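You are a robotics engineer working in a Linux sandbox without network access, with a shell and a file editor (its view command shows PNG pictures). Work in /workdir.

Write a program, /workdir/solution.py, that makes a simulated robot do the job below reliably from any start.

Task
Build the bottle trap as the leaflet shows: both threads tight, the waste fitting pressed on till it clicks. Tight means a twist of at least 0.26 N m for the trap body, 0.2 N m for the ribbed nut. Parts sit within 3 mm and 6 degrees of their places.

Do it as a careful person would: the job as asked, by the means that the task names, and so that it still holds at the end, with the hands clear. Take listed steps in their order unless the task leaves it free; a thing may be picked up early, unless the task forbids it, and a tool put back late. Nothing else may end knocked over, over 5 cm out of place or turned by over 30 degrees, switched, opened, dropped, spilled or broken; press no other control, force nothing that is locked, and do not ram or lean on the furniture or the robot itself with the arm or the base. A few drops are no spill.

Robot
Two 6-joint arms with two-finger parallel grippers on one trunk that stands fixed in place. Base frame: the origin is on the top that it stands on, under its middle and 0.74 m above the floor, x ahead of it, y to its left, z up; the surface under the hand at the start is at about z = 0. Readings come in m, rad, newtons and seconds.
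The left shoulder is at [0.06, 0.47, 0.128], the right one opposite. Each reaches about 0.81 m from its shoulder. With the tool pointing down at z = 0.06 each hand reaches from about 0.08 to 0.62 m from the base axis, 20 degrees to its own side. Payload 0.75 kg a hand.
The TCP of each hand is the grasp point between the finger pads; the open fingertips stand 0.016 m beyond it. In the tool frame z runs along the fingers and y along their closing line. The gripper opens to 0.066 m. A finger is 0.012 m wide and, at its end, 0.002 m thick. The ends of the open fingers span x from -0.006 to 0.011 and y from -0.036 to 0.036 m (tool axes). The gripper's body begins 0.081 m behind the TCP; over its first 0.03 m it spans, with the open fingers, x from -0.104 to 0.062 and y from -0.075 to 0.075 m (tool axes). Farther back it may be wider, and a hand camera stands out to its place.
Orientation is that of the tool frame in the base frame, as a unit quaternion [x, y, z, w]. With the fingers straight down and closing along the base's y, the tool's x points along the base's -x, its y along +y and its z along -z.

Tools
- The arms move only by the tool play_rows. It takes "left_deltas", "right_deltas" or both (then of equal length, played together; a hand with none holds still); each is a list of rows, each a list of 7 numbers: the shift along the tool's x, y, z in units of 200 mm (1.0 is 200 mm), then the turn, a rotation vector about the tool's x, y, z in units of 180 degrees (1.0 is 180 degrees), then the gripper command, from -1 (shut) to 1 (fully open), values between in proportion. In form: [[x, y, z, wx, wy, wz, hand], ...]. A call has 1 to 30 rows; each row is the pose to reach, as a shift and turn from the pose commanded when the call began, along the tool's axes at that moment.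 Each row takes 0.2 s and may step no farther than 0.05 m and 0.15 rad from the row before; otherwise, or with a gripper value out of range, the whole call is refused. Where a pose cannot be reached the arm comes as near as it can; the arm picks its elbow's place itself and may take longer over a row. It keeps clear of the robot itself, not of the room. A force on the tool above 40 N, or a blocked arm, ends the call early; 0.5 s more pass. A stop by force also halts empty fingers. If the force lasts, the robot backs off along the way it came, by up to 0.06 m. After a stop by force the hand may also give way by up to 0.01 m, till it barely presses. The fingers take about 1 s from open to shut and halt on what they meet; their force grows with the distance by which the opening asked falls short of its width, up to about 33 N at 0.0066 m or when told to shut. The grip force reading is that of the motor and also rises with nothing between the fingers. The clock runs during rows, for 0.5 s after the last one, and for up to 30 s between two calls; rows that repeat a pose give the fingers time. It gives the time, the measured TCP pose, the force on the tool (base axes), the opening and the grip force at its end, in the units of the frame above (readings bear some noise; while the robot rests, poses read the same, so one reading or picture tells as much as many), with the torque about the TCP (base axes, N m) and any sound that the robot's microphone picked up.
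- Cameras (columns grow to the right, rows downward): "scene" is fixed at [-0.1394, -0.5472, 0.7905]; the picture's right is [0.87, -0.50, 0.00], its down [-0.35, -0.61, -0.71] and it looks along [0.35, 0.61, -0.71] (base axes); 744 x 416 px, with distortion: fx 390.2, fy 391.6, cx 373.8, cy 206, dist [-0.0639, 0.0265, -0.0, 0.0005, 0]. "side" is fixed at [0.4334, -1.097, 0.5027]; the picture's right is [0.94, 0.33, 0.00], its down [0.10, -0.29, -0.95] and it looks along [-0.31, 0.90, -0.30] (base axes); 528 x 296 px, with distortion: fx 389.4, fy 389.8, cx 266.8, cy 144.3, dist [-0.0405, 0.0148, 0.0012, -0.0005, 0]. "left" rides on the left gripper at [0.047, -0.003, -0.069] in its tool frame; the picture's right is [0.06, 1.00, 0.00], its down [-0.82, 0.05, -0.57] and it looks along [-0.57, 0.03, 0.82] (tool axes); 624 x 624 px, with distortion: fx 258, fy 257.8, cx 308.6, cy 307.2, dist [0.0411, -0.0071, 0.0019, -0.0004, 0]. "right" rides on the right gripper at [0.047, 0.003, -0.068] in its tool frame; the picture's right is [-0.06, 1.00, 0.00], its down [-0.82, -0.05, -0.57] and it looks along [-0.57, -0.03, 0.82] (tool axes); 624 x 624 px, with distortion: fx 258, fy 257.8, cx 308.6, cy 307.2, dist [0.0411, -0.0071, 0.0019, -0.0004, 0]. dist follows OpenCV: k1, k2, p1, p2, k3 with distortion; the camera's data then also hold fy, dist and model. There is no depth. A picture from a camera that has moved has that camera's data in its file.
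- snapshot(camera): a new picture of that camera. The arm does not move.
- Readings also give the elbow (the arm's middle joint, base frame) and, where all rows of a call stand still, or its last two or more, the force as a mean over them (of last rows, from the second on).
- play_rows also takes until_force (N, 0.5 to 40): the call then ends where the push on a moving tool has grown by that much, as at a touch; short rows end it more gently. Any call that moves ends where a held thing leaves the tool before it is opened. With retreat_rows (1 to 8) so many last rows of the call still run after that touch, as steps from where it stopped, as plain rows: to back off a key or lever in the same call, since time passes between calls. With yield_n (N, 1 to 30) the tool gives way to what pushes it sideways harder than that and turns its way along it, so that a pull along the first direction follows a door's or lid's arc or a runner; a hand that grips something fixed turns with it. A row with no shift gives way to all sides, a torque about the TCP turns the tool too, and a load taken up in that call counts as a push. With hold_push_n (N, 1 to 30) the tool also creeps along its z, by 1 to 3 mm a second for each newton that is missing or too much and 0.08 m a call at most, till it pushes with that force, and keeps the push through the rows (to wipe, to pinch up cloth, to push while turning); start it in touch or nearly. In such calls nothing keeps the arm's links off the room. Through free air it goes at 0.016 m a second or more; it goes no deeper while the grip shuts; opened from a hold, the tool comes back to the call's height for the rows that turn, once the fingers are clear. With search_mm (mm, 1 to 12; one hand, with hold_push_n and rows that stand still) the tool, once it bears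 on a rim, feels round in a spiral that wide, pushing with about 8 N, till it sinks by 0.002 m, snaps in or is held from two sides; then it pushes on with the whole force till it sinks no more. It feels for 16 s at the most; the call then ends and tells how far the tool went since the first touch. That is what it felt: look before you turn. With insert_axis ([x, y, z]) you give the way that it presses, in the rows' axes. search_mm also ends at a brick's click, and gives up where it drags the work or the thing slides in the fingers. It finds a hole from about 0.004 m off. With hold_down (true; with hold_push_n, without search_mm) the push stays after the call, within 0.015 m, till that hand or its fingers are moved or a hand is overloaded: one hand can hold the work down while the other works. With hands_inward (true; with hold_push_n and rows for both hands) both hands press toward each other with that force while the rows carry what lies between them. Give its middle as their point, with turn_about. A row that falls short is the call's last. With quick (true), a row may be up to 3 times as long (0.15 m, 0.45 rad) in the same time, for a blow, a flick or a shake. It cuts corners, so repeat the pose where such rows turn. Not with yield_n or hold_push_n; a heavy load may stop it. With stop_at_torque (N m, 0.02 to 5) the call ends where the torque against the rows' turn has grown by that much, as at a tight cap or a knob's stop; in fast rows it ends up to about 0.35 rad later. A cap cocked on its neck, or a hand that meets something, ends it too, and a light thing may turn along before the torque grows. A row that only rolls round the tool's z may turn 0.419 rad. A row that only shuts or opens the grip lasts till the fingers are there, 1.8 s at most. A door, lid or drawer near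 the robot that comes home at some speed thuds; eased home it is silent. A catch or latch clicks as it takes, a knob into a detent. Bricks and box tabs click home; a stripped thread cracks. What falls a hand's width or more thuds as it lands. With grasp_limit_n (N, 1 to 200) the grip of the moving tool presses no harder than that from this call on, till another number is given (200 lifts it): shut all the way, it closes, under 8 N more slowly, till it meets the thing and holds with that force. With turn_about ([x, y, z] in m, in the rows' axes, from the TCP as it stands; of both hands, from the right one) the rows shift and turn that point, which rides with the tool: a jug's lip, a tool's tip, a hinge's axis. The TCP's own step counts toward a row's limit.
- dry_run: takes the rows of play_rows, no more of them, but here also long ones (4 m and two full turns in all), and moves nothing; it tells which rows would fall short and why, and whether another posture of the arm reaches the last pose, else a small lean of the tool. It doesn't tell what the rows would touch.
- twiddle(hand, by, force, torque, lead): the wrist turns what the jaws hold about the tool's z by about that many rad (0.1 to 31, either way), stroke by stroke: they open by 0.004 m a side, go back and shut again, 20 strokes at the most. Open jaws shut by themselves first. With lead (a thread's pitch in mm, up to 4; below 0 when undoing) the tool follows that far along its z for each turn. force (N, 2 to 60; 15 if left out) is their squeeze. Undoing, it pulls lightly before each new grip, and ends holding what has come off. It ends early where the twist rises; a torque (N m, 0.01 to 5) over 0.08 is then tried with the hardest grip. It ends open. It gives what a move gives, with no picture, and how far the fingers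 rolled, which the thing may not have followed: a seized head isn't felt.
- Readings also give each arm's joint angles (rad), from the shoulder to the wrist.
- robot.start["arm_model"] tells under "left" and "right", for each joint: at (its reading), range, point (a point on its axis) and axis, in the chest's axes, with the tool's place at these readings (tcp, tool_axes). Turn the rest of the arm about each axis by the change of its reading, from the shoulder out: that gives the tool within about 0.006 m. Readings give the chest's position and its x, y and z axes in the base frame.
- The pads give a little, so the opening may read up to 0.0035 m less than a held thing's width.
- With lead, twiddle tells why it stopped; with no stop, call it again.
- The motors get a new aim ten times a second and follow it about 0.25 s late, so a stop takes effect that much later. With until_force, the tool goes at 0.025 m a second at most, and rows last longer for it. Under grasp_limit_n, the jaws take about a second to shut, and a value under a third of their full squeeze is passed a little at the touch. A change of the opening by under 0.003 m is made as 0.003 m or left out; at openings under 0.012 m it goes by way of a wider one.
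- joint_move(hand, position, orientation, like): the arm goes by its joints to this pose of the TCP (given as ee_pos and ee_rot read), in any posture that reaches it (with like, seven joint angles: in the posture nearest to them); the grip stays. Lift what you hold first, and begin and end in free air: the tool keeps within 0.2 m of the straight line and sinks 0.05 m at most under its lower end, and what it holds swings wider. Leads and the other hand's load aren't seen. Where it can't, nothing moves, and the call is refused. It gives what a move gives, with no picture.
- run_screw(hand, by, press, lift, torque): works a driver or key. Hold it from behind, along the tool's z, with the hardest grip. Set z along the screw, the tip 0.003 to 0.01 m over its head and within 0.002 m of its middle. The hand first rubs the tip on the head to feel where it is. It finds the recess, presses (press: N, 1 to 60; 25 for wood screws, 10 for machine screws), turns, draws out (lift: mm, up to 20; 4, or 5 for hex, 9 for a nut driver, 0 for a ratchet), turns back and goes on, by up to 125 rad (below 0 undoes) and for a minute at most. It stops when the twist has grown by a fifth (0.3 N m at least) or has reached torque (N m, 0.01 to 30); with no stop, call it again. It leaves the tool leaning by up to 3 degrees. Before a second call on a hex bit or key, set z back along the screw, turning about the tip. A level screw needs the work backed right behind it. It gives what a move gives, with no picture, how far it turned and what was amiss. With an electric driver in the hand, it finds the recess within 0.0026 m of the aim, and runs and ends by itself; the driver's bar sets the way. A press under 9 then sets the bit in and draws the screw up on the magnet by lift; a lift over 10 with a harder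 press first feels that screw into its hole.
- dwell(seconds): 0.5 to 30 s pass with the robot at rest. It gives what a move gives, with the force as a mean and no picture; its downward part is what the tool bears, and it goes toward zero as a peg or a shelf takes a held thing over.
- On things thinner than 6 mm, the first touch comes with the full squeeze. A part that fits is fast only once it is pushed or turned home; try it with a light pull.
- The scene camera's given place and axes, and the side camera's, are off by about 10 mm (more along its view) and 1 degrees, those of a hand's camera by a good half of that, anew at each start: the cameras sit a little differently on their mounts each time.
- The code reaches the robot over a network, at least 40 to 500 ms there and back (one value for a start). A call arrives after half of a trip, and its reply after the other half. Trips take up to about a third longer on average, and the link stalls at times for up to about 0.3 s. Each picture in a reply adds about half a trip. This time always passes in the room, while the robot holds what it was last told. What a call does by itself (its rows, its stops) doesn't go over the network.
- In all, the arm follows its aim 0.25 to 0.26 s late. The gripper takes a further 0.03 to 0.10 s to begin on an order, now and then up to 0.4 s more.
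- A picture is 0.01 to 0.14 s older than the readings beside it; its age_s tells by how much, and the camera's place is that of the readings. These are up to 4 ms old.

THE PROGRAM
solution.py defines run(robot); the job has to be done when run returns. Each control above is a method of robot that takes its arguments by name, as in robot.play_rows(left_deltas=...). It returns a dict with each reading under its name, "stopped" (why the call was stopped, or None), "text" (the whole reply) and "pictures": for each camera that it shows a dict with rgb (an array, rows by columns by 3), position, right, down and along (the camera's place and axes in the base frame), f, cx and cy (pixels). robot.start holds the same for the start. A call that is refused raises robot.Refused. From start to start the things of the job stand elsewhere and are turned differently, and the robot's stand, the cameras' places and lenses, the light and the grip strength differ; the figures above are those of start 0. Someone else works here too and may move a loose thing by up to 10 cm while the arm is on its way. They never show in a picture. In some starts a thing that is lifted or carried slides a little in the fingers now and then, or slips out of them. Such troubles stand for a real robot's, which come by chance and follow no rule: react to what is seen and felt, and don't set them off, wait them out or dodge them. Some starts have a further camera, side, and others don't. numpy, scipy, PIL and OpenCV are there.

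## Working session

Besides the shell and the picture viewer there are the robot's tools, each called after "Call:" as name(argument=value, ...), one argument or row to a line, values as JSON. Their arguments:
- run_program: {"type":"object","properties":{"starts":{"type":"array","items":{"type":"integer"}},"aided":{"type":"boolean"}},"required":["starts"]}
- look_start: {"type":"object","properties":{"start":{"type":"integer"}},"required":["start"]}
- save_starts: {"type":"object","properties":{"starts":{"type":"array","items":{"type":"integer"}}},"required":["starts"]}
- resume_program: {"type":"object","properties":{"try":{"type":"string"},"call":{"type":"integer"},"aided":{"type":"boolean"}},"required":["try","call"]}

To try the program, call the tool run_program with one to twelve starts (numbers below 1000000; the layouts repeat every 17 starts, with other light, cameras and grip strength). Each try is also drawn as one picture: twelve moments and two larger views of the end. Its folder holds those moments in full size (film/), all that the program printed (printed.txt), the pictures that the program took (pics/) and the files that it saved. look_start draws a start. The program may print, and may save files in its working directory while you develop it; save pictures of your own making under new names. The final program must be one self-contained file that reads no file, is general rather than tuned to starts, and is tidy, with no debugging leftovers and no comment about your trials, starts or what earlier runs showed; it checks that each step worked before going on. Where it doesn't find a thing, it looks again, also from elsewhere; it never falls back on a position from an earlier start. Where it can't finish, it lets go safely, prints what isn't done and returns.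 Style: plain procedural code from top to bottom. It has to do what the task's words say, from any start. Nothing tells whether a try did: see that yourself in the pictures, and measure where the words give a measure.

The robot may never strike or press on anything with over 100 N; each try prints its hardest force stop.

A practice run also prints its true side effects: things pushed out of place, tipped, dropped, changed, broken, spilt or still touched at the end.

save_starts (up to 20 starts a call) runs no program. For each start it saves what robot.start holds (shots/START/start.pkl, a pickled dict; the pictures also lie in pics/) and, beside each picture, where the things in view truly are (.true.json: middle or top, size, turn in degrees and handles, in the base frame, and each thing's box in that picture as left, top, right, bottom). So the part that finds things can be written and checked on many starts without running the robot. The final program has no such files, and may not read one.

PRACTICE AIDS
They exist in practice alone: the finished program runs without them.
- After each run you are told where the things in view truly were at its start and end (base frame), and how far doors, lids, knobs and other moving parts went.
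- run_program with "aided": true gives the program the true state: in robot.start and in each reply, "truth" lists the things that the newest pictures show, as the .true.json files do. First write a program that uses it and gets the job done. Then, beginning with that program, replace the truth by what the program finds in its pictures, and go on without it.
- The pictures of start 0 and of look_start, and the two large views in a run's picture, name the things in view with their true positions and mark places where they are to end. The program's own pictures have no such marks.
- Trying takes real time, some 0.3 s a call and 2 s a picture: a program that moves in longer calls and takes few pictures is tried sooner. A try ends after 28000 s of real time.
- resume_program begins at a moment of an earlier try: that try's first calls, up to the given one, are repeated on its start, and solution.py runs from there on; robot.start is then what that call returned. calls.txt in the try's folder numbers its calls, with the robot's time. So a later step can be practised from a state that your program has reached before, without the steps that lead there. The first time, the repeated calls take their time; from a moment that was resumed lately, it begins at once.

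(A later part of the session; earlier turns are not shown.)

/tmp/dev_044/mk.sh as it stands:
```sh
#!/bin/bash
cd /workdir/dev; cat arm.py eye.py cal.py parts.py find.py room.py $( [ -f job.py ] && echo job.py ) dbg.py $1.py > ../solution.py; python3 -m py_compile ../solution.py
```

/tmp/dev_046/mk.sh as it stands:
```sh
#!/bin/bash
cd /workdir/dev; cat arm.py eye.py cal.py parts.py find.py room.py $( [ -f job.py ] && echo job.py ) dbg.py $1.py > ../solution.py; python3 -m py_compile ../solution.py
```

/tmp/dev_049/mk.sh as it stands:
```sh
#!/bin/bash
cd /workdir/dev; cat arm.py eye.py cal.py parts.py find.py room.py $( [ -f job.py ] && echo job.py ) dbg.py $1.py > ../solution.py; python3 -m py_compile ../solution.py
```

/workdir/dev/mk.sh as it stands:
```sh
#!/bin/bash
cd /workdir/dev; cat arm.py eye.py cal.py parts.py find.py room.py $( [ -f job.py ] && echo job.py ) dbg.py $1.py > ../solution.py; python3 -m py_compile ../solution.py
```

```bash
cd /workdir; cat dev/room.py
```

```text
# ---------------------------------------------------------------- getting about

SIDE = {'left': 1, 'right': -1}
BENCH = np.array([0.165, 0.0, 0.0])
WIDE = 0.066
GIRTH = {name: 1e-3 * max(r for r, _ in section) for name, section in SECTIONS.items()}


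def box(x, y, z):
    steps = [np.linspace(*span, max(2, int((span[1] - span[0]) / 0.014) + 1)) for span in (x, y, z)]
    return np.array(np.meshgrid(*steps)).reshape(3, -1).T


def hand_points(width):
    """Points on the fingers, the gripper's body, the cameras and the wrist, in the tool's frame."""
    tip = np.array([[-0.002, 0, 0.016], [0.009, 0, 0.016], [-0.002, 0.003, 0.016], [0.009, 0.003, 0.016]])
    knuckle = np.array([[-0.027, 0.005, -0.05], [0.03, 0.005, -0.05], [-0.02, 0.032, -0.05], [0.03, 0.032, -0.05]])
    finger = np.vstack([np.linspace(tip, knuckle, 8).reshape(-1, 3), box((-0.025, 0.028), (0.005, 0.036), (-0.08, -0.05))])
    finger += [0, width / 2, 0]
    return np.vstack([finger, finger * [1, -1, 1], box((-0.035, 0.035), (-0.075, 0.075), (-0.11, -0.081)),
                      box((-0.104, -0.04), (-0.024, 0.024), (-0.13, -0.09)), box((0.035, 0.064), (-0.02, 0.02), (-0.09, -0.063)),
                      box((-0.035, 0.035), (-0.035, 0.035), (-0.23, -0.125))])


def shell(name):
    """Points on a part's walls."""
    angles, points = np.radians(np.arange(0, 360, 30)), []
    for piece, inner in PIECES[name]:
        section = 1e-3 * np.array(SECTIONS[piece], float)
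        for a, b in zip(section, np.roll(section, -1, 0)):
            for r, z in np.linspace(a, b, 1 + int(abs(b[1] - a[1]) / 0.02), endpoint=False):
                points.append(carry(inner, np.c_[r * np.cos(angles), r * np.sin(angles), np.full(12, z)]))
    return np.vstack(points)


def burden(hand, width):
    """Points on the hand and on what it holds, in the tool's frame."""
    if hand not in S['held']:
        return hand_points(width)
    name, T = S['held'][hand]
    return np.vstack([hand_points(width), carry(T, shell(name))])


def beyond(lengths):
    """How far the nearest point stays from a body, given by how much each lies beyond its sides."""
    return (np.linalg.norm(np.maximum(lengths, 0), axis=1) + np.minimum(lengths.max(1), 0)).min()


def gaps(points):
    """How far these points stay from the mast, the places where the leaflet may lean, the arms' bases and each part."""
    x, y, z = points.T
    found = {'mast': (np.hypot(x, y) - np.where(z < 0.1, 0.05, 0.03)).min(),
             'leaflet': np.maximum(0.2 + 0.4 * z - np.abs(x - 0.115), np.abs(y) - 0.34).min(),
             'bases': beyond(np.c_[np.hypot(x - SHOULDER['left'][0], np.abs(y) - SHOULDER['left'][1]) - 0.09 - 0.02 * (z < 0.04), z - 0.17])}
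    for name, T in S['things'].items():
        for piece, inner in PIECES[name]:
            x, y, z = carry(np.linalg.inv(T @ inner), points).T
            gap = beyond(np.c_[np.hypot(x, y) - GIRTH[piece], np.abs(z - HEIGHT[piece] / 2) - HEIGHT[piece] / 2])
            found[name] = min(gap, found.get(name, gap))
    return found


def clearance(points, but=None):
    return min(gap for name, gap in gaps(points).items() if name != but)


def off_ridges(points):
    """How far these points stay from the trays' rims, ribs and pegs."""
    return min(beyond(np.abs(carry(np.linalg.inv(T), points)) - size) for T, size in S['ridges'])


def ground(p):
    """The point of the table or of a tray's floor under this place."""
    return np.r_[p[:2], FLOOR * (off_trays(p) < 0)]


def arm_points(hand):
    """Points round an arm's links and on its hand, as it stands."""
    T = frame(*pose(hand))
    links = np.linspace([SHOULDER[hand], S['now'][hand + '_elbow']], [S['now'][hand + '_elbow'], carry(T, -LINKS[5])], 12)
    sleeve = 0.045 * np.r_[np.eye(3), -np.eye(3)]
    return np.vstack([(links.reshape(-1, 1, 3) + sleeve).reshape(-1, 3), carry(T, burden(hand, opening(hand)))])


def off_trays(p):
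    """How far a place lies outside the trays (below 0 on one of them)."""
    return min((np.abs(carry(np.linalg.inv(T), p)[:2]) - TRAY[:2]).max() for T in S['trays'].values())


def attains(hand, q, p):
    return bool((q > LIMITS[0]).all() and (q < LIMITS[1]).all() and np.linalg.norm(truly(hand, q)[0] - p) < 1e-4)


def reachable(hand, p, R):
    return attains(hand, posture(hand, p, R), p)


def passable(hand, path):
    """Whether the arm can follow this path of joint readings clear of the robot itself."""
    sync(hand)
    rows = np.array(rows_for(hand, path)[hand + '_deltas'])
    for before, row in zip(rows, rows[1:]):
        if np.linalg.norm(row[3:6] - before[3:6]) > 1:
            row[3:6] *= 1 - 2 / np.linalg.norm(row[3:6])
    text = call('dry_run', **{hand + '_deltas': rows.tolist()})['text']
    if 'fall short' in text: print('   dry', mm(truly(hand, path[-1])[0]), text[:38], text[text.find('('):][:120])  #D
    return 'fall short' not in text


def route(hand, p, R, lift=0.0):
    """A way up, across and down by at least lift to a pose, as postures; None where there is none.

    It goes no higher than it takes to pass clear of the parts, and round the mast if need be.
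    """
    if not (reachable(hand, p, R) and reachable(hand, p + UP * lift, R)):
        return None
    p0, R0 = pose(hand)
    points, neighbour = burden(hand, opening(hand)), cKDTree(arm_points(other(hand)))

    def margins(path):
        swept = np.vstack([carry(frame(*truly(hand, q)[:2]), points) for q in path])
        apart = neighbour.query(swept, distance_upper_bound=0.05)[0].min()
        return np.array([swept[:, 2].min() - 0.015, apart - 0.015, *gaps(swept).values()])

    def across(way):
        return np.vstack([np.linspace(a, b, 24 // (len(way) - 1) + 1)[:-1] for a, b in zip(way, way[1:])] + way[-1:])

    first, last, ways = joints(hand), posture(hand, p, R), []
    wanted = np.minimum(np.minimum(margins([first]), margins([last])) - 0.003, 0.022)
    wanted[4:] = 0.018
    a, b = first, posture(hand, p + UP * lift, R)
    for height in np.arange(min(p0[2], p[2], 0.3), 0.31, 0.015):
        ends = [np.r_[end[:2], max(end[2], height)] for end in (p0, p + UP * lift)]
        higher = solve(hand, ends[0], R0, a)
        if np.abs(higher - a).max() < 0.3 and attains(hand, higher, ends[0]):
            a = higher
        if reachable(hand, ends[1], R):
            b = posture(hand, ends[1], R)
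        middle, axes, _ = truly(hand, (a + b) / 2)
        hubs = [np.array([0.2, np.clip(y, -0.25, 0.25), middle[2]]) for y in (middle[1], max(p0[1], p[1], key=abs))]
        for detour in [[], *([posture(hand, hub, axes)] for hub in hubs if reachable(hand, hub, axes))]:
            way = [a, *detour, b]
            lack = np.maximum(wanted - margins(across(way)), 0) * np.where(np.arange(len(wanted)) == 2, 0.5, 1)
            ways.append((lack.max() + 0.015 * height + 0.001 * len(detour), lack, way))
            if lack[2] < 0.001:
                break
        if lack.max() < 0.002:
            break
    for _, lack, way in sorted(ways, key=lambda option: option[0])[:3]:
        if passable(hand, [(first + way[0]) / 2, *across(way), (way[-1] + last) / 2, last]):
            if lack.max() > 0.006: print('   route', hand, len(way), 'lack', mm(lack), mm(p), 'height', mm(truly(hand, way[0])[0][2]))  #D
            return [*way, last]
    return None


def travel(hand, p, R, way=None):
    way = way or route(hand, p, R)
    need(way, f'a place is beyond the {hand} arm')
    top, axes, _ = truly(hand, way[0])
    if top[2] > pose(hand)[0][2] + 0.001:
        line(hand, top, axes)
    for q in way[1:-1]:
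        swing(hand, q)
    if truly(hand, way[-2])[0][2] > p[2] + 0.001:
        line(hand, p, R)


def visit(hand, p, yaw=0.0, pitch=0.0, lean=0.0):
    """Go to a place above the parts, if it can be reached; the angles are in degrees, yaw counted from the arm's bearing."""
    p = np.array(p, float)
    R = down(bearing(hand, p) + SIDE[hand] * np.radians(yaw), np.radians(pitch), SIDE[hand] * np.radians(lean))
    way = clearance(carry(frame(p, R), hand_points(WIDE)), 'leaflet') > 0.012 and route(hand, p, R)
    if way:
        travel(hand, p, R, way)
    return bool(way)


def park(hand):
    p = np.array([0.2, SIDE[hand] * 0.45, 0.3])
    if np.linalg.norm(pose(hand)[0] - p) > 0.02:
        travel(hand, p, down(bearing(hand, p)))


def views_from(hand, spot, stations):
    """Look from each station: x and y (to the hand's own side) from the spot, height, and the angles of visit."""
    return [look(hand) for x, y, z, *angles in stations if visit(hand, [spot[0] + x, spot[1] + SIDE[hand] * y, z], *angles)]


# ---------------------------------------------------------------- keeping track of the parts

SURE, SEEN = 0.45, 0.32

# Levels of a part's base on the stack: where it has to be lined up, where it is let go, and where it is home.
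LEVELS = {'ring': (0.048, 0.047, 0.036), 'body': (0.048, 0.046, 0.04), 'tube': (0.118, 0.049, 0.0482),
          'washer': (0.1732, 0.1225, 0.1207), 'nut': (0.154, 0.112, 0.1055), 'fitting': (0.1732, 0.1535, 0.151),
          'strainer': (0.195, 0.1815, 0.181)}


def calibrate_on_tray(hand):
    """Calibrate one arm on the tray beside it; gives the views, a picture of the fingers alone and the tray's pose."""
    views = views_from(hand, [0.14, SIDE[hand] * 0.23], [(0, 0, 0.28, 0), (0, 0, 0.26, -85), (0, 0, 0.26, 85)])
    need(views, f'the {hand} hand does not get above its tray')
    tray = max((find_tray(view) for view in views), key=lambda guess: guess[0])[1]
    views += views_from(hand, tray[:2, 3], [(0.02, -0.03, 0.2, 165, -10), (-0.02, 0.09, 0.2, 0, 15), (0.07, 0.02, 0.21, 0, 0, -25),
                                            (-0.06, 0.02, 0.21, 0, 0, 25), (0, -0.04, 0.24, 0, -25), (0, -0.17, 0.2, 0)])
    shadow = {hand: dict(views[0], rgb=np.uint8(np.sort([view['rgb'] for view in views], 0)[-3:].mean(0)))}
    calibrate([], shadow, {}, [45, 30, 15, 8, 4, 2])
    guesses = [find_tray(view) for view in views[:3]]
    best = int(np.argmax([match for match, _ in guesses]))
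    views.insert(0, views.pop(best))
    tray = {hand: guesses[best][1]}
    for count in (1, 2, 3, 4, 6, len(views)):
        calibrate(views[:count], shadow, tray, [30, 20, 10, 4] if count < 4 else [15, 6, 3])
    park(hand)
    return views, shadow, tray


def note_ridges():
    """Keep, as boxes, the trays' rims, the ribs on which the rubber rings lie and the peg on which the tube stands."""
    S['ridges'] = [(T @ frame(side * TRAY[:3] * axis), np.where(axis, 0.003, TRAY[:3]))
                   for T in S['trays'].values() for side in (-0.98, 0.98) for axis in np.eye(3)[:2]]
    for name, size in (('ring', (0.007, 0.036, RIB)), ('washer', (0.007, 0.026, RIB)), ('tube', (0.013, 0.013, 0.018))):
        T = S['things'].get(name)
        if T is not None and T[2, 2] > 0.9 and off_trays(T[:3, 3]) < 0:
            S['ridges'].append((frame(T[:3, 3] * [1, 1, 0], S['trays'][nearest_hand(T[:3, 3])][:3, :3]), size))


def survey():
    """Calibrate both arms and find all parts."""
    views, shadows, trays = [], {}, {}
    S.update(things={}, lost={}, cal={hand: np.zeros(15) for hand in HANDS})
    for hand in HANDS:
        rise(hand, max(0.3 - pose(hand)[0][2], 0))
    for hand in HANDS:
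        park(hand)
    for hand in HANDS:
        seen, shadow, tray = calibrate_on_tray(hand)
        views += seen
        shadows.update(shadow)
        trays.update(tray)
    calibrate(views, shadows, trays, [15, 8, 4, 2])
    for name in ('ring', 'washer', 'nut', 'cup', 'tube', 'fitting', 'body', 'strainer'):
        T, share = find(name, views, S['things'])
        print('  found', name, mm(T[:3, 3]), round(T[2, 2], 2), round(share, 2))  #D
        if share > SURE:
            S['things'][name] = T
        else:
            lose(name, BENCH)
    for hand in HANDS:
        views += views_from(hand, S['things'].get('cup', frame(BENCH))[:2, 3], [
            (0, 0.01, 0.22, 0), (0.02, 0, 0.14, 90), (0.02, 0, 0.14, -90), (0, 0.02, 0.13, 0), (0, 0.05, 0.17, 0, 30), (0, 0.01, 0.19, 165)])
        park(hand)
    things = {**trays, **S['things']}
    shares = calibrate(views, shadows, things, [6, 3, 2])
    S['trays'], S['things'] = {hand: things.pop(hand) for hand in HANDS}, things
    S['holder'] = nearest_hand(sum((T[:3, 3] * (1 if name in ('ring', 'body', 'tube') else -1) for name, T in things.items() if name != 'cup'), BENCH))
    note_ridges()
    print('  shares', np.round(np.percentile([s for s in shares if s], [10, 50, 90]), 2))  #D
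    need(np.median([share for share in shares if share]) > SURE, 'the cameras do not agree on the trays')


def lose(name, place):
    S['things'].pop(name, None)
    S['lost'][name] = place


def nearest_hand(p):
    return HANDS[int(p[1] < 0)]


def on_stack(level):
    return S['things']['stack'] @ frame(UP * level)


def seek(name):
    """Look for a part that has gone, first round its last place and then all over the table; it may have dropped into its seat."""
    views, last = [], S['lost'][name]
    S['seeks'] += 1
    skew, high = 17 * (S['seeks'] % 3 - 1), 0.22 + max(HEIGHT.get('stack', 0) - 0.165, 0)
    for spot in (last, BENCH + [0, 0.04, 0], BENCH - [0, 0.04, 0], *(T[:3, 3] for T in S['trays'].values())):
        hand = nearest_hand(spot)
        spot = np.clip(spot[:2], [0.13, -0.3], [0.22, 0.3])
        views += views_from(hand, spot, [(0, 0.03, high + 0.03, skew), (0.03, 0.03, high + 0.02, 80 + skew), (0, 0.08, high, skew, 20),
                                         (0.03, 0.03, high + 0.02, skew - 80), (0, -0.02, high + 0.03, skew, -25), (0.04, 0.05, high, 150)])
        park(hand)
        if views:
            missing(views)
        seat = [on_stack(LEVELS[name][1])] if 'stack' in S['things'] and name in LEVELS else []
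        T, share = find(name, views[-12:], S['things'], seat)
        print('  sought', name, mm(T[:3, 3]), round(T[2, 2], 2), round(share, 2), len(views)); tell(name)  #D
        if share < SURE:
            continue
        del S['lost'][name]
        at = carry(np.linalg.inv(on_stack(0)), T[:3, 3]) if seat else np.ones(3)
        if np.hypot(*at[:2]) < 0.006 and T[2, 2] > 0.9 and at[2] < LEVELS[name][0] - 0.001:
            return seated(name, T, at[2])
        S['things'][name] = T
        return
    lose(name, BENCH)


def around(name, view):
    """The parts that may hide this one in the view."""
    held = [(part, frame(*pose(hand)) @ T) for hand, (part, T) in S['held'].items()]
    return [(part, T) for part, T in [*S['things'].items(), *held] if part != name]


def sight(name, view, span=0.008):
    """Put a part's place right by this view."""
    T = S['things'][name]
    if name == 'stack' and S['steady']:
        spread = [0.002, 0.002, 0.0005, 0.015, 0.015, 0.1]
    elif T[2, 2] < 0.997:
        spread = [0.002, 0.002, 0.001, 0.04, 0.04, 0.06]
    else:
        spread = [0.002, 0.002, 0.0005, 0, 0, 0.1 * (name in ('body', 'stack'))]
    P, share = locate(name, [T], view, (span, span, 0), spread, around(name, view))
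    print('   sight', name, mm(P[:3, 3]), 'moved', mm(P[:3, 3] - T[:3, 3]), 'tilt', np.degrees(P[:2, 2]).round(1), round(share, 2))  #D
    if share < SEEN:
        lose(name, T[:3, 3])
    need(share >= SEEN, f'the {name} is not where it was')
    S['things'][name] = P


def missing(views, but=None):
    """The parts that should show in these views and don't; they count as lost from now on."""
    gone = []
    for name, T in S['things'].items():
        view = clearest(views, carry(T, UP * HEIGHT[name] / 2), 1)[0]
        eye, others = np.linalg.inv(camera(view)), around(name, view)
        middle = carry(eye @ T, UP[None] * HEIGHT[name] / 2)
        if name == but or (name == 'stack' and S['steady']) or np.linalg.norm(middle) > 0.35 or not in_sight(view, middle, [])[0]:
            continue
        if len(part_outline(view, name, eye @ T, [(part, eye @ P) for part, P in others])[1]) > 60:
            share = refine(name, T, [view], (0.002, 0.002, 0.001, 0, 0, 0), others=others)[1]
            if share < 0.4: print('   doubt', name, round(share, 2))  #D
            if share < 0.2:
                gone.append(name)
    for name in gone:
        lose(name, S['things'][name][:3, 3])
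    return gone


def inspect(hand, view):
    """See how the part sits in the fingers, which make a rubber ring oval; tells whether it is there."""
    name, T = S['held'][hand]
    shapes, span, spread = [T], (0.004, 0.004, 0.004), (0.002, 0.002, 0.002, 0.05, 0.05, 0.05)
    if name in HUE:
        shapes = [np.diag([1, squeeze, 1, 1]) @ T for squeeze in np.arange(1.0, 0.69, -0.02)]
        span, spread = (0.003, 0, 0), (0.002, 0.0003, 0.0005, 0, 0, 0)
    P, share = locate(name, shapes, view, span, spread, held=True)
    if share < SURE + 0.1:
        pivots = [frame(PAD) @ frame(0, turn([0, angle, 0])) @ frame(-PAD) for angle in np.arange(-0.45, 0.5, 0.1)]
        slid, more = locate(name, [pivot @ shape for pivot in pivots for shape in shapes[::2]], view,
                            (0.006, span[1] / 2, 0.003 if name in HUE else 0.008), (*spread[:4], 0.05, spread[5]), held=True)
        if more > max(share + 0.1, SURE):
            P, share = slid, more
    if name in HUE:
        share *= tint(name, tool(view) @ P, [view])
        print('   squeeze', round(np.linalg.norm(P[1, :3]), 2), end='')  #D
        P[1] = T[1]
    print('   held', name, mm(P[:3, 3]), 'tilt', np.degrees(P[:2, 2]).round(1), 'moved', mm(P[:3, 3] - T[:3, 3]), 'w', opening(hand), round(share, 2))  #D
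    if share >= SEEN:
        S['held'][hand] = name, P
    return share >= SEEN


def join(name, level):
    """Count the part as a piece of the stack, with its base at this level; with None, no longer."""
    S['stack'] = {part: z for part, z in {**S['stack'], name: level}.items() if z is not None}
    PIECES['stack'] = [(piece, frame(UP * z) @ inner) for part, z in S['stack'].items() for piece, inner in PIECES[part]]
    HEIGHT['stack'] = max(z + HEIGHT[part] for part, z in S['stack'].items())


def seated(name, T, level):
    """The same for a part that has the pose T; the body's outlet tells how the stack is turned."""
    if name == 'body':
        S['things']['stack'][:3, :3] = upright(T)[:3, :3]
    join(name, LEVELS[name][2] if name in HUE else max(level, LEVELS[name][2]))


def rest_of_stack(name):
    return [(part, on_stack(level)) for part, level in S['stack'].items() if part != name]


def gauge(name, view, span=0.004, aside=0.0):
    """The pose of one piece of the stack, fitted by itself, and the share of its outline that was found."""
    T, others = on_stack(S['stack'][name]), rest_of_stack(name)
    free, tilt = 0.0004 + aside / 2, 0.03 * (name in HUE)
    P, share = locate(name, [T], view, (aside, aside, span), (free, free, 0.003, tilt, tilt, 0.1 * (name == 'body')), others)
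    print('   gauge', name, mm(P[:3, 3]), 'moved', mm(P[:3, 3] - T[:3, 3]), round(share, 2), name in HUE and tint(name, P, [view], others))  #D
    return P, share * (name not in HUE or tint(name, P, [view], others))
```

```bash
cd /workdir; cat dev/eye.py dev/cal.py dev/parts.py
```

```text
# ---------------------------------------------------------------- the hand cameras

def frame(p, R=np.eye(3)):
    T = np.eye(4)
    T[:3, :3], T[:3, 3] = R, p
    return T


def carry(T, points):
    return points @ T[:3, :3].T + T[:3, 3]


def shifted(T, x):
    """The pose T moved by x[:3] and turned by x[3:] about its own place."""
    return frame(T[:3, 3] + x[:3], turn(x[3:]) @ T[:3, :3])


def aslant(angle, heading):
    """Axes whose z leans by this angle toward this heading."""
    return turn(UP * heading) @ turn([0, angle, 0])


def axes_along(axis):
    return aslant(np.arccos(np.clip(axis[2], -1, 1)), np.arctan2(axis[1], axis[0]))


def upright(T):
    return frame(T[:3, 3], aslant(0, np.arctan2(T[1, 0], T[0, 0])))


def lattice(*steps):
    return np.stack(np.meshgrid(*steps, indexing='ij'), -1)


def learn_mounts(start):
    S['mount'] = {}
    for hand in HANDS:
        picture = start['pictures'][hand]
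        axes = np.array([picture['right'], picture['down'], picture['along']]).T
        given = frame(picture['position'], Rotation.from_matrix(axes).as_matrix())
        S['mount'][hand] = np.linalg.inv(frame(*chain(hand, joints(hand))[:2])) @ given


def mount(hand):
    """The camera in the tool's frame."""
    T, cal = S['mount'][hand], S['cal'][hand]
    return frame(T[:3, 3] + cal[6:9], turn(cal[9:12]) @ T[:3, :3])


def tool(view):
    return frame(*truly(view['hand'], view['q'])[:2])


def camera(view):
    return tool(view) @ mount(view['hand'])


def make_view(hand, picture, q, width):
    lens = (picture['f'], picture.get('fy', picture['f']), picture['cx'], picture['cy'], picture.get('dist', np.zeros(5)))
    return {'hand': hand, 'q': q, 'width': width, 'lens': lens, 'rgb': picture['rgb']}


def look(hand):
    call('dwell', seconds=1.0)
    picture = call('snapshot', camera=hand)['pictures'][hand]
    return make_view(hand, picture, joints(hand), opening(hand))


def project(view, points):
    """Pixels of points given in the camera's frame."""
    fx, fy, cx, cy, (k1, k2, p1, p2, _) = view['lens']
    depth = np.maximum(points[..., 2], 1e-3)
    x, y = points[..., 0] / depth, points[..., 1] / depth
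    r2 = np.minimum(x * x + y * y, 4.0)
    k = 1 + k1 * r2 + k2 * r2 * r2
    return np.stack([fx * (x * k + 2 * p1 * x * y + p2 * (r2 + 2 * x * x)) + cx,
                     fy * (y * k + p1 * (r2 + 2 * y * y) + 2 * p2 * x * y) + cy], -1)


def sample(image, pixels):
    pixels = np.clip(pixels, -10, 2000).astype(np.float32)
    return cv2.remap(image, pixels[..., 0], pixels[..., 1], cv2.INTER_LINEAR)


def normals(view, points, tangents):
    """Pixels of edge points, and the edges' normals in the picture."""
    pixels = project(view, points)
    along = project(view, points + 1e-4 * tangents) - pixels
    along /= np.linalg.norm(along, axis=-1, keepdims=True) + 1e-12
    return pixels, np.stack([-along[..., 1], along[..., 0]], -1)


def seek_edges(view, pixels, across, reach, polarity):
    """How far along its normal each point's edge lies, and how distinct it is (0 to 1)."""
    if 'smooth' not in view:
        view['smooth'] = cv2.GaussianBlur(view['rgb'].astype(np.float32), (0, 0), 0.6)
    step = 0.5 if reach < 8 else 1.0
    offsets = np.arange(-reach - 2 * step, reach + 2.1 * step, step)
    grid = pixels[:, None] + offsets[:, None] * across[:, None]
    along = (across[:, ::-1] * [1, -1])[:, None]
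    profile = sum(sample(view['smooth'], grid + k * along) for k in (-1.2, 0, 1.2)) / 3
    slope = (profile[:, 2:] - profile[:, :-2]) / (2 * step)
    slope = polarity * slope.mean(-1) if polarity else np.sqrt((slope ** 2).mean(-1))
    before, middle, after = slope[:, :-2], slope[:, 1:-1], slope[:, 2:]
    contrast = middle / (profile[:, 2:-2].mean(-1) + 40)
    merit = np.sqrt(np.maximum(contrast, 0)) * (middle >= before) * (middle > after) / (1 + (offsets[2:-2] / reach) ** 2)
    best = np.arange(len(pixels)), merit.argmax(1)
    bend = np.maximum(2 * middle[best] - before[best] - after[best], 1e-6)
    shift = offsets[2:-2][best[1]] + step * np.clip(0.5 * (after[best] - before[best]) / bend, -0.5, 0.5)
    clear = (merit[best] > 0) * contrast[best] ** 2
    return shift, clear / (clear + (0.08 if polarity else 0.03) ** 2)


def fit(x, spread, staged, outlines, reaches, centre=None):
    """Adjust x until the outlines lie on the edges in the pictures.

    staged(x) gives, for each sighting, the thing's pose in the camera's frame; outlines(poses) gives its view, edge
    points, their tangents and their polarity. Returns x and, for each sighting, the share of its outline that was found.
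    """
    centre = x.copy() if centre is None else centre
    free = np.eye(len(x))[np.array(spread) > 0]
    spread = free @ spread
    for reach in reaches:
        poses = staged(x)
        found = []
        for T, (view, points, tangents, polarity) in zip(poses, outlines(poses)):
            if len(points) < 6:
                found.append(None)
                continue
            pixels, across = normals(view, carry(T, points), tangents @ T[:3, :3].T)
            shift, clear = seek_edges(view, pixels, across, reach, polarity)
            found.append((view, points, across, (pixels * across).sum(1) + shift, clear))
        nudged = [staged(x + 1e-5 * unit) for unit in free]
        rates = [np.array([(moved[k] - T)[:3] for moved in nudged]) / 1e-5 for k, T in enumerate(poses)]
        for scale in np.geomspace(reach / 2, max(0.6, reach / 8), 4):
            H, g, shares = np.diag(spread ** -2.0), free @ (centre - x) / spread ** 2, []
            for T, rate, match in zip(staged(x), rates, found):
                if match is None:
                    shares.append(0.0)
                    continue
                view, points, across, goal, clear = match
                seen = carry(T, points)
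                miss = goal - (project(view, seen) * across).sum(1)
                pull = np.c_[across, -(across * seen[:, :2]).sum(1) / seen[:, 2]] * view['lens'][0] / seen[:, 2:]
                J = (pull[:, :, None] * np.c_[points, np.ones(len(points))][:, None]).reshape(-1, 12) @ rate.reshape(-1, 12).T
                weight = clear / (1 + (miss / scale) ** 2) ** 2
                trust = weight / (scale ** 2 * (2 + len(points) / 60))
                H, g = H + J.T @ (J * trust[:, None]), g + J.T @ (miss * trust)
                shares.append(float(np.mean(clear / (1 + (miss / 1.2) ** 4))))
            x = x + np.linalg.solve(H, g) @ free
    return x, shares


# ---------------------------------------------------------------- fingers and trays, which calibrate the arms

FINGER = 1e-3 * np.array([[-19.0, 6.4, -70.9], [-22.0, 7.9, -60.2], [-26.28, 6.93, -53.45], [-1.17, -0.1, 14.55],
                          [8.48, 0.36, 16.49], [18.41, 24.43, -35.57], [29.3, 22.2, -49.9], [26.8, 26.0, -59.2], [19.8, 34.0, -71.9]])
TRAY = np.array([0.1, 0.135, 0.013, 0.002, 0.0015])
CAL_SPREAD = np.r_[np.radians([0.8, 0.6, 0.6, 2.5, 2.5, 2.5]), [0.006] * 3, np.radians([0.6] * 3), 0.004, 0.002, 0.002]


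def finger_points(view, side):
    return (FINGER + [0, view['width'] / 2, 0]) * [1, side, 1]


def unhidden(view, pixels):
    """Which pixels lie in the picture and clear of the fingers."""
    if 'free' not in view:
        height, width = view['rgb'].shape[:2]
        free = np.zeros((height, width), np.uint8)
        free[4:-4, 4:-4] = 1
        for side in (-1, 1):
            corners = project(view, carry(np.linalg.inv(mount(view['hand'])), finger_points(view, side)))
            cv2.fillPoly(free, [np.int32(corners)], 0)
            cv2.polylines(free, [np.int32(corners)], True, 0, 11)
        view['free'] = free
    return sample(view['free'], pixels.reshape(-1, 1, 2)).reshape(pixels.shape[:-1]) > 0 if pixels.size else np.zeros(0, bool)


def finger_outline(view):
    points, tangents = [], []
    for side in (-1, 1):
        corners = finger_points(view, side)
        for a, b, count in ((2, 3, 30), (3, 4, 4), (4, 5, 30)):
            points.append(np.linspace(corners[a], corners[b], count + 2)[1:-1])
            tangents.append(np.tile(side * (corners[a] - corners[b]) / np.linalg.norm(corners[a] - corners[b]), (count, 1)))
    return view, np.vstack(points), np.vstack(tangents), 1


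def tray_outline(view, T):
    eye = np.linalg.inv(T)[:3, 3]
    points, tangents = [], []
    for out, half, length in (((1, 0, 0), *TRAY[:2]), ((0, 1, 0), *TRAY[1::-1]), ((-1, 0, 0), *TRAY[:2]), ((0, -1, 0), *TRAY[1::-1])):
        out = np.array(out, float)
        beyond = eye @ out - half
        radius = TRAY[4] if beyond > 0 else TRAY[3]
        level = radius if beyond > 0 else TRAY[2] - radius
        slant = np.arctan2(-beyond, eye[2] - level)
        middle = out * (half - radius + radius * np.cos(slant)) + UP * (level + radius * np.sin(slant))
        steps = np.arange(0.02 - length, length - 0.019, 0.005)
        points.append(middle + steps[:, None] * np.cross(UP, out))
        tangents.append(np.tile(np.cross(UP, out), (len(steps), 1)))
    points, tangents = np.vstack(points), np.vstack(tangents)
    seen = carry(T, points)
    keep = (seen[:, 2] > 0.03) & unhidden(view, project(view, seen))
    return view, points[keep], tangents[keep], 1


def overhead(view, image, height, corner, shape, step):
    """The picture as it falls on a level plane, in rows along x, and where it is valid."""
    x, y = np.meshgrid(corner[0] + step * np.arange(shape[0]), corner[1] + step * np.arange(shape[1]), indexing='ij')
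    seen = carry(np.linalg.inv(camera(view)), np.stack([x, y, np.full(x.shape, height)], -1))
    pixels = project(view, seen)
    unhidden(view, pixels[:1, :1])
    return sample(image, pixels), (seen[..., 2] > 0.03) & (sample(view['free'], pixels) > 0)


def find_tray(view):
    """How well the dark tray on this hand's side stands out from the light table (0 to 1), and its rough place."""
    shoulder = SHOULDER[view['hand']]
    step, corner = 0.005, np.array([-0.2, shoulder[1] / 2 - 0.35])
    flat, valid = overhead(view, view['rgb'].mean(-1).astype(np.float32), 0.008, corner, (160, 140), step)
    light = np.float32(valid * np.clip((flat / np.percentile(flat[valid], 85) - 0.58) / 0.12, -1, 1))
    x, y = np.meshgrid(corner[0] + step * np.arange(160), corner[1] + step * np.arange(140), indexing='ij')
    possible = (np.hypot(x - shoulder[0], y - shoulder[1]) > 0.16) & (np.hypot(x, y) > 0.13) & (y * shoulder[1] > 0)
    x, y = np.meshgrid(*[step * np.arange(-42, 43)] * 2, indexing='ij')
    best = (-1, None)
    for yaw in np.radians(np.arange(0, 180, 3)):
        outside = np.maximum(np.abs(x * np.cos(yaw) + y * np.sin(yaw)) - TRAY[0], np.abs(y * np.cos(yaw) - x * np.sin(yaw)) - TRAY[1])
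        pattern = np.where(outside > 0, 1.0 * (outside < 0.025), -0.3 - 0.7 * (outside > -0.025))
        match = possible * cv2.filter2D(light, -1, np.float32(pattern / np.abs(pattern).sum()), borderType=cv2.BORDER_CONSTANT)
        cell = np.unravel_index(match.argmax(), match.shape)
        if match[cell] > best[0]:
            best = (match[cell], frame([*(corner + step * np.array(cell)), 0], turn([0, 0, yaw])))
    return best


# ---------------------------------------------------------------- the parts

# Sections through the parts' walls: (radius, height) in mm, outward along the base and up the outside.
SECTIONS = {
    'cup': [(0, 0), (25.8, 0), (28.2, 3.7), (28, 35.8), (24, 35.8), (23.8, 47.8), (21, 46.9), (21, 5.4), (0, 5.4)],
    'ring': [(24.9, 0), (28.3, 0), (28.5, 4), (24.7, 4)],
    'body': [(24.6, 0), (28.6, 0), (28.6, 16.5), (28.1, 17), (28.1, 58), (26.6, 62), (19.3, 63.5), (19.3, 78), (16.4, 78),
             (16.4, 58), (24.6, 58)],
    'outlet': [(13, 22), (16, 22), (16, 55.5), (13, 55.5)],
    'tube': [(13.1, 0), (16.1, 0), (16.1, 69.8), (19, 69.8), (19, 72.5), (16.1, 72.5), (16.1, 125), (13.1, 124.4)],
    'washer': [(16.9, 0), (19.3, 0), (19.5, 6), (16.5, 6)],
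    'nut': [(20.2, 0), (24.5, 0), (24.6, 26), (16.5, 26), (17, 22.4), (20.2, 22.4)],
    'fitting': [(16.6, 0), (20.1, 0), (20.1, 20), (23.2, 29), (23.4, 42), (29, 43), (29.1, 44.3), (22.6, 46), (20.4, 42),
                (20.4, 30), (13, 30), (13, 22), (16.4, 22)],
    'strainer': [(0, 0), (19.5, 0), (19.5, 8), (18.2, 10), (6.5, 10), (6.5, 33), (5.8, 34), (0, 34)],
}
MARKS = {'tube': [(16.1, 100.5), (16.1, 103)]}
OUTLET = frame([0, 0, 0.036], turn([0, np.pi / 2, 0]))
PIECES = {name: [(name, np.eye(4))] for name in SECTIONS}
PIECES['body'].append(('outlet', OUTLET))
GRAIN = 0.00025


def solid(name):
    """The section as a raster, a little shrunk, for telling what it hides."""
    rasters = S.setdefault('solid', {})
    if name not in rasters:
        raster = np.zeros((520, 130), np.uint8)
        cv2.fillPoly(raster, [np.int32(np.round(1e-3 * np.array(SECTIONS[name]) / GRAIN + [0, 2]))], 1)
        rasters[name] = cv2.erode(raster, np.ones((3, 3), np.uint8))
    return rasters[name]


def blocked(name, points, eye):
    """Which of these points the piece hides from the eye, all in the piece's frame."""
    height = 1e-3 * max(z for _, z in SECTIONS[name])
    ray = eye - points
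    length = np.linalg.norm(ray, axis=1, keepdims=True)
    ray = ray / length
    middle = UP * height / 2
    bound = np.hypot(height / 2, 0.03)
    nearest = ((middle - points) * ray).sum(1)
    near = np.flatnonzero((np.linalg.norm(points + nearest[:, None] * ray - middle, axis=1) < bound) & (nearest > -bound))
    hidden = np.zeros(len(points), bool)
    if len(near):
        steps = np.maximum(nearest[near] - bound, 0.0008)[:, None] + np.arange(0, 2 * bound, 0.0012)
        path = points[near, None] + np.minimum(steps, length[near])[..., None] * ray[near, None]
        cells = np.stack([np.hypot(path[..., 0], path[..., 1]), path[..., 2]], -1) / GRAIN + [0, 2]
        hidden[near] = sample(solid(name), cells).any(1)
    return hidden


def contours(name, eye, gap):
    """Points and tangents of a piece's rims and flanks as seen from the eye, about gap apart."""
    section = 1e-3 * np.array(SECTIONS[name], float)
    walls = np.roll(section, -1, 0) - section
    outward = walls[:, ::-1] * [1, -1] / np.linalg.norm(walls, axis=1, keepdims=True)
    distance, toward = np.hypot(eye[0], eye[1]), np.arctan2(eye[1], eye[0])
    rims = [(corner, outward[k - 1], outward[k]) for k, corner in enumerate(section) if corner[0] > 0]
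    rims += [(1e-3 * np.array(mark), np.array([1.0, 0.0]), np.array([1.0, 0.0])) for mark in MARKS.get(name, [])]
    points, tangents = [], []
    for (r, z), before, after in rims:
        angles = np.linspace(0, 2 * np.pi, max(16, int(2 * np.pi * r / gap)), endpoint=False)
        facing = [nr * (distance * np.cos(angles - toward) - r) + nz * (eye[2] - z) > 0 for nr, nz in (before, after)]
        convex = before[0] * after[1] - before[1] * after[0] > 0
        sharp = before @ after < 0.6 or before @ after == 1
        angles = angles[(facing[0] & facing[1] & sharp) | ((facing[0] ^ facing[1]) & convex)]
        points.append(np.c_[r * np.cos(angles), r * np.sin(angles), np.full(len(angles), z)])
        tangents.append(np.c_[-np.sin(angles), np.cos(angles), np.zeros(len(angles))])
    for start, wall, (nr, nz) in zip(section, walls, outward):
        count = int(np.linalg.norm(wall) / gap)
        grazing = (nr * start[0] - nz * (eye[2] - start[1])) / (nr * distance) if nr > 0.3 else 1
        if count and abs(grazing) < 1:
            r, z = (start + (np.arange(count)[:, None] + 0.5) / count * wall).T
            for angle in toward + np.array([-1, 1]) * np.arccos(grazing):
                points.append(np.c_[r * np.cos(angle), r * np.sin(angle), z])
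                tangents.append(np.tile([-nz * np.cos(angle), -nz * np.sin(angle), nr], (count, 1)))
    return np.vstack(points), np.vstack(tangents)


def in_sight(view, points, parts):
    """Which points of the camera's frame are hidden neither by the fingers nor by these parts, given as (name, pose)."""
    keep = (points[:, 2] > 0.02) & unhidden(view, project(view, points))
    for part, where in parts:
        for piece, inner in PIECES[part]:
            back = np.linalg.inv(where @ inner)
            keep[keep] = ~blocked(piece, carry(back, points[keep]), back[:3, 3])
    return keep


def part_outline(view, name, T, others=(), spacing=3.0):
    """The visible edges of a part whose pose in the camera's frame is T, among other parts that may hide it."""
    eye = np.linalg.inv(T)[:3, 3]
    gap = max(0.0012, spacing * np.linalg.norm(eye) / view['lens'][0])
    points, tangents = [], []
    for piece, inner in PIECES[name]:
        p, t = contours(piece, carry(np.linalg.inv(inner), eye), gap)
        points.append(carry(inner, p))
        tangents.append(t @ inner[:3, :3].T)
    points, tangents = np.vstack(points), np.vstack(tangents)
    keep = in_sight(view, carry(T, points), [(name, T), *others])
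    return view, points[keep], tangents[keep], 0
```

```bash
cd /workdir; cat dev/find.py
```

```text
# ---------------------------------------------------------------- finding parts

HEIGHT = {name: 1e-3 * max(z for _, z in section) for name, section in SECTIONS.items()}
FLOOR, RIB = 0.004, 0.012
AREA, CELL = (np.array([-0.15, -0.5]), (480, 800)), 0.00125
LYING = {'cup': 90, 'body': 90, 'tube': 87.6, 'nut': 90, 'fitting': 78, 'strainer': 118}
HUE = {'ring': np.array([-1.0, 0.0, 1.0]), 'washer': np.array([1.0, -1.0, 0.0])}


def directions(image, faint):
    """The direction of edges, as cosine and sine of twice their normal's angle, fading where they are faint."""
    flat = cv2.GaussianBlur(np.log(np.float32(image) + 40), (0, 0), 0.8)
    gx, gy = cv2.Sobel(flat, -1, 1, 0) / 8, cv2.Sobel(flat, -1, 0, 1) / 8
    xx, xy, yy = (cv2.transform(product, np.full((1, 3), 1 / 3)) for product in (gx * gx, gx * gy, gy * gy))
    return np.dstack([xx - yy, 2 * xy]) / (xx + yy + faint ** 2)[..., None]


def grain(views, height):
    """The direction of edges on a level plane, over all views."""
    total, count = np.zeros((2, *AREA[1]), np.float32), np.ones(AREA[1], np.float32)
    for view in views:
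        eye = camera(view)[:3, 3]
        sight = eye[2] - height
        low, high = (np.int32(np.clip((eye[:2] + side * sight - AREA[0]) / CELL, 0, AREA[1])) for side in (-1, 1))
        if (high - low).min() < 10:
            continue
        flat, valid = overhead(view, view['rgb'].astype(np.float32), height, AREA[0] + CELL * low, high - low, CELL)
        total[:, low[0]:high[0], low[1]:high[1]] += valid * directions(flat.transpose(1, 0, 2), 0.03).T
        count[low[0]:high[0], low[1]:high[1]] += valid
    return total / count


def peaks(match, count):
    """The highest matches on the plane, each with its place."""
    found = []
    for _ in range(count):
        i, j = np.unravel_index(match.argmax(), match.shape)
        found.append((float(match[i, j]), AREA[0] + CELL * np.array([i, j])))
        match[max(i - 8, 0):i + 9, max(j - 8, 0):j + 9] = -1
    return found


def agreement(fields, points, normal_angles):
    """For each place, how well edges through these points, with these normals, agree with the field that goes with each."""
    match = np.zeros((AREA[1][0] - 120, AREA[1][1] - 120), np.float32)
    for field, (i, j), angle in zip(fields, np.int32(np.round(points[:, :2] / CELL)) + 60, normal_angles):
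        for channel, wave in zip(field, (np.cos, np.sin)):
            cv2.scaleAdd(channel[i:i + match.shape[0], j:j + match.shape[1]], wave(2 * angle) / len(points), match, match)
    return np.pad(match, 60)


def rim_places(views, piece, z, height):
    """Places, each with its match, where the views show the rims that a piece has at z lying level at this height."""
    radii = [1e-3 * r for r, level in SECTIONS[piece] if abs(level - z) < 1.8 and r > 10]
    angles = np.tile(np.radians(np.arange(0, 360, 3)), len(radii))
    points = np.repeat(radii, 120)[:, None] * np.c_[np.cos(angles), np.sin(angles)]
    return peaks(agreement([grain(views, height)] * len(points), points, angles), 5)


def standing_guesses(name, views, bases=(FLOOR, 0.0)):
    piece, inner = max(PIECES[name], key=lambda entry: entry[1][2, 3] + HEIGHT[entry[0]] * entry[1][2, 2])
    top = max(z for r, z in SECTIONS[piece] if r > 10)
    found = [(match, frame([*place, base])) for base in bases for match, place in rim_places(views, piece, top, base + inner[2, 3] + top / 1000)]
    return [T for _, T in sorted(found, key=lambda guess: -guess[0])[:6]]


def leaning_guesses(name, views):
    pivot = frame(UP * 0.8 * HEIGHT[name])
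    return [T @ pivot @ frame(0, aslant(0.22, heading)) @ np.linalg.inv(pivot)
            for T in standing_guesses(name, views, [0.008])[:3] for heading in np.radians(np.arange(0, 360, 72))]


def inverted_guesses(name, views):
    height = FLOOR / 2 + HEIGHT[name]
    places = rim_places(views, name, 0, height) if name in ('cup', 'nut', 'fitting') else []
    return [frame([*place, height], aslant(np.pi, 0)) for _, place in places]


def coloured(name, colours):
    colours = np.float32(colours)
    return colours @ HUE[name] / (colours.max(-1) + 10)


def ring_guesses(name, views):
    """Circles through the places where the views agree on thin lines in a rubber ring's colour."""
    masks = [cv2.morphologyEx(np.uint8(coloured(name, view['rgb']) > 0.35), cv2.MORPH_TOPHAT, np.ones((25, 25))) for view in views]

    def votes(points, width):
        total = np.zeros(points.shape[:-1])
        for view, mask in zip(views, masks):
            if mask.any():
                pixels = project(view, carry(np.linalg.inv(camera(view)), points)).reshape(-1, points.shape[2], 2)
                total += sample(cv2.dilate(mask, np.ones((width, width))), pixels).reshape(total.shape)
        return total

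    room = lattice(np.arange(-0.12, 0.42, 0.006), np.arange(-0.48, 0.48, 0.006), np.arange(0.002, 0.19, 0.006))
    density, guesses = uniform_filter(np.maximum(votes(room, 5) - 1, 0) ** 3, 9, mode='constant'), []
    for _ in range(3):
        middle = room.reshape(-1, 3)[density.argmax()]
        density[np.linalg.norm(room - middle, axis=-1) < 0.06] = 0
        near = middle + lattice(*[np.arange(-0.045, 0.045, 0.0015)] * 3)
        count = votes(near, 1)
        for share in (0.55, 0.8):
            cloud = near[count >= max(share * count.max(), 2)]
            if len(cloud) > 30:
                normal = np.linalg.eigh(np.cov(cloud.T))[1][:, 0]
                R = axes_along(np.copysign(1, normal[2]) * normal)
                flat = (cloud - cloud.mean(0)) @ R[:, :2]
                centre = np.linalg.lstsq(np.c_[2 * flat, np.ones(len(flat))], (flat ** 2).sum(1), rcond=None)[0][:2]
                for part in (1.0, 0.7, 0.4):
                    axes = aslant(part * np.arccos(R[2, 2]), np.arctan2(R[1, 2], R[0, 2]))
                    guesses.append(frame(cloud.mean(0) + R[:, :2] @ centre - axes[:, 2] * HEIGHT[name] / 2, axes))
    return guesses


def lying_guesses(name, views):
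    if name == 'stack':
        return [T @ frame(-UP * S['stack']['body']) for T in lying_guesses('body', views)] if 'body' in S['stack'] else []
    R = turn([0, np.radians(LYING[name]), 0])
    lowest = 1e-3 * min(r * R[2, 0] + z * R[2, 2] for r, z in SECTIONS[name])
    T = frame([-R[0, 2] * HEIGHT[name] / 2, 0, FLOOR / 2 - lowest], R)
    points, tangents = contours(name, R[2], 0.003)
    keep = ~blocked(name, points, R[2]) & (np.abs(tangents @ R[2]) < 0.5)
    points, tangents = carry(T, points[keep]), tangents[keep] @ R.T
    levels = np.round(points[:, 2] / 0.004)
    fields = {level: cv2.GaussianBlur(grain(views, 0.004 * level).T, (0, 0), 1.0).T for level in set(levels)}
    fields = {level: np.ascontiguousarray(field / (np.hypot(*field) + 0.15)) for level, field in fields.items()}
    found = []
    for heading in np.radians(np.arange(0, 360, 5)):
        spin = frame(0, turn(UP * heading))
        match = agreement([fields[level] for level in levels], carry(spin, points), np.arctan2(tangents[:, 0], -tangents[:, 1]) + heading)
        found += [(score, frame([*place, 0]) @ spin @ T) for score, place in peaks(match, 2)]
    guesses = []
    for score, P in sorted(found, key=lambda guess: -guess[0]):
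        if len(guesses) < 8 and all(np.linalg.norm(P[:3, 3] - Q[:3, 3]) > 0.01 or P[:3, 2] @ Q[:3, 2] < 0.95 for Q in guesses):
            guesses.append(P)
            if S.get('verbose'): print('      guess', mm(P[:3, 3]), round(score, 2))  #D
    return guesses


def refine(name, T, views, spread, reaches=(4, 2), others=(), held=False):
    """Fit a part's pose (in the tool's frame if held) to the views; also gives the share of its outline that was found."""
    eyes = [np.linalg.inv(mount(view['hand']) if held else camera(view)) for view in views]
    around = [[(part, np.linalg.inv(camera(view)) @ where) for part, where in others] for view in views]
    counts = []

    def outlines(poses):
        seen = [part_outline(view, name, P, near) for view, P, near in zip(views, poses, around)]
        counts[:] = [len(outline[1]) for outline in seen]
        return seen

    x, shares = fit(np.zeros(6), spread, lambda x: [eye @ shifted(T, x) for eye in eyes], outlines, reaches)
    return shifted(T, x), float(np.dot(shares, counts) / (sum(counts) + 20))


def locate(name, guesses, view, span, spread, others=(), held=False):
    """Like refine for one view, but first scanning round each guess by this span."""
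    eye = np.linalg.inv(mount(view['hand']) if held else camera(view))
    near = [(part, np.linalg.inv(camera(view)) @ where) for part, where in others]
    field = cv2.GaussianBlur(directions(view['rgb'], 0.015), (0, 0), 0.8)
    steps = lattice(*[np.arange(-size, size + 1e-6, 0.0008) for size in span]).reshape(-1, 3)
    starts = []
    for T in guesses:
        _, points, tangents, _ = part_outline(view, name, eye @ T, near, 7.0)
        if len(points) < 10:
            continue
        nx, ny = normals(view, carry(eye @ T, points), tangents @ (eye @ T)[:3, :3].T)[1].T
        match = np.einsum('spc,pc->s', sample(field, project(view, carry(eye, carry(T, points) + steps[:, None]))),
                          np.c_[nx * nx - ny * ny, 2 * nx * ny]) / (len(points) + 10)
        for _ in range(3):
            step = steps[match.argmax()]
            starts.append((match.max(), shifted(T, np.r_[step, 0, 0, 0])))
            match[np.linalg.norm(steps - step, axis=1) < 0.002] = -1
    fits = [refine(name, T, [view], spread, (3, 2, 2), others, held) for _, T in sorted(starts, key=lambda start: -start[0])[:4]]
    return max(fits, key=lambda result: result[1], default=(guesses[0], 0.0))


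def clearest(views, p, count):
    """The views that show this place largest."""
    def size(view):
        seen = carry(np.linalg.inv(camera(view)), p + 0.02 * np.r_[np.eye(3), -np.eye(3)])
        return np.mean(unhidden(view, project(view, seen)) & (seen[:, 2] > 0.03)) ** 2 / np.linalg.norm(seen[0])
    return sorted(views, key=size)[-count:]


def tint(name, T, views, others=()):
    """Whether a rubber ring's own colour shows along its top."""
    r = 1e-3 * np.mean([r for r, _ in SECTIONS[name]])
    angles = np.radians(np.arange(0, 360, 10))
    colours = [np.zeros(3)]
    for view in views:
        eye = np.linalg.inv(camera(view))
        points = carry(eye @ T, np.c_[r * np.cos(angles), r * np.sin(angles), np.full(36, HEIGHT[name])])
        keep = in_sight(view, points, [(part, eye @ where) for part, where in others])
        colours += list(sample(view['rgb'], project(view, points)[None])[0][keep])
    return np.median(coloured(name, colours)) > 0.25


def aim_outlet(T, outlet, views):
    """Turn a part about its axis so that its outlet lies where the views show it."""
    def match(P):
        total = []
        for view in views:
            seen = np.linalg.inv(camera(view)) @ P
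            _, points, tangents, _ = part_outline(view, 'outlet', seen @ outlet, [('barrel', seen)])
            if len(points):
                shift, clear = seek_edges(view, *normals(view, carry(seen @ outlet, points), tangents @ (seen @ outlet)[:3, :3].T), 3, 0)
                total += list(clear ** 3 / (1 + (shift / 2) ** 2))
        return sum(total) / (len(total) + 30)
    turned = [T @ frame(0, turn(UP * angle)) for angle in np.radians(np.arange(0, 360, 6))]
    return max((P for P in turned if P[2, 0] > -0.4), key=match)


def find(name, views, known, hints=()):
    """The best pose for a part in these views, away from the known parts, and the share of its outline that was found."""
    PIECES['barrel'] = [(piece, inner) for piece, inner in PIECES[name] if piece != 'outlet']
    others, best = list(known.items()), (np.eye(4), 0.0)
    for guesses in [ring_guesses] if name in HUE else [standing_guesses, lambda *_: hints, lying_guesses, inverted_guesses, leaning_guesses]:
        for T in guesses(name, views) if best[1] < 0.66 else []:
            middle = carry(T, UP * HEIGHT[name] / 2)
            if name not in HUE and any(np.linalg.norm(carry(P, UP * HEIGHT[part] / 2) - middle) < 0.025 for part, P in others):
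                continue
            near, tilt = clearest(views, middle, 4), 0.08 * (abs(T[2, 2]) < 1)
            T, share = refine('barrel', T, near, [0.004, 0.004, 0.003, tilt, tilt, tilt], (5, 3, 2), others)
            if S.get('verbose'): print('     ',guesses.__name__,name,np.round(T[:3,3]*1000),round(np.degrees(np.arccos(min(T[2,2],1)))),round(share,2))  #D
            if share > best[1] and (name not in HUE or tint(name, T, near, others)):
                best = (upright(T) if T[2, 2] > 0.997 else T, share)
    if 'outlet' in dict(PIECES[name]) and best[1]:
        near = clearest(views, carry(best[0], UP * HEIGHT[name] / 2), 5)
        spread = [0.002] * 3 + [0.06 * (best[0][2, 2] < 0.997)] * 2 + [0.08]
        best = refine(name, aim_outlet(best[0], dict(PIECES[name])['outlet'], near), near, spread, others=others)
    return best


def calibrate(views, shadows, things, reaches):
    """Fit joint offsets, camera mounts and the things' poses to the views of the things and of the fingers."""
    hands, names, first = list(shadows), list(things), dict(things)
    pairs = [(view, name) for view in views for name in names
             if name not in PIECES or np.linalg.norm(camera(view)[:3, 3] - things[name][:3, 3]) < 0.42]

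    def staged(x):
        S['cal'].update(zip(hands, x[:15 * len(hands)].reshape(-1, 15)))
        things.update({name: shifted(first[name], step) for name, step in zip(names, x[15 * len(hands):].reshape(-1, 6))})
        eyes = {id(view): np.linalg.inv(camera(view)) for view in views}
        return [np.linalg.inv(mount(hand)) for hand in hands] + [eyes[id(view)] @ things[name] for view, name in pairs]

    def outlines(poses):
        seen = [finger_outline(shadows[hand]) for hand in hands]
        for (view, name), T in zip(pairs, poses[len(hands):]):
            eye = T @ np.linalg.inv(things[name])
            others = [(part, eye @ things[part]) for part in names if part in PIECES and part != name]
            seen.append(part_outline(view, name, T, others) if name in PIECES else tray_outline(view, T))
        return seen

    spread = [CAL_SPREAD] * len(hands)
    for name in names:
        if name not in PIECES:
            spread.append([0.05, 0.05, 0, 0, 0, 0.2])
        else:
            spread.append([0.01, 0.01, 0.002, 0, 0, 0.1 * (name == 'body')] if things[name][2, 2] > 0.9 else [0.01] * 3 + [0.1] * 3)
    x = np.concatenate([S['cal'][hand] for hand in hands] + [np.zeros(6 * len(names))])
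    x, shares = fit(x, np.concatenate(spread), staged, outlines, reaches, np.zeros(len(x)))
    staged(x)
    for view in views:
        view.pop('free', None)
    return shares
```

```bash
cd /workdir; dev/mk.sh e2; tail -5 solution.py
```

```text
        print('TRIAL',k,variant,size,'ok' if ok else 'FAIL','z',t['centre'][2],'tilt',t['tilt'],'second',mm((P-G)[:3,3]@R),round(share,2),'err',mm(err[:2]),'d',mm(d@R)[:2],'w',opening(hand),'trace',trace)
        if k>=12 and ok:
            line(hand,*tool_for(hand,on_stack(rest),yaw),0.004); return
        line(hand,*tool_for(hand,on_stack(HEIGHT['stack']+0.014),yaw),0.004)
        need(ok,'trial failed')
```

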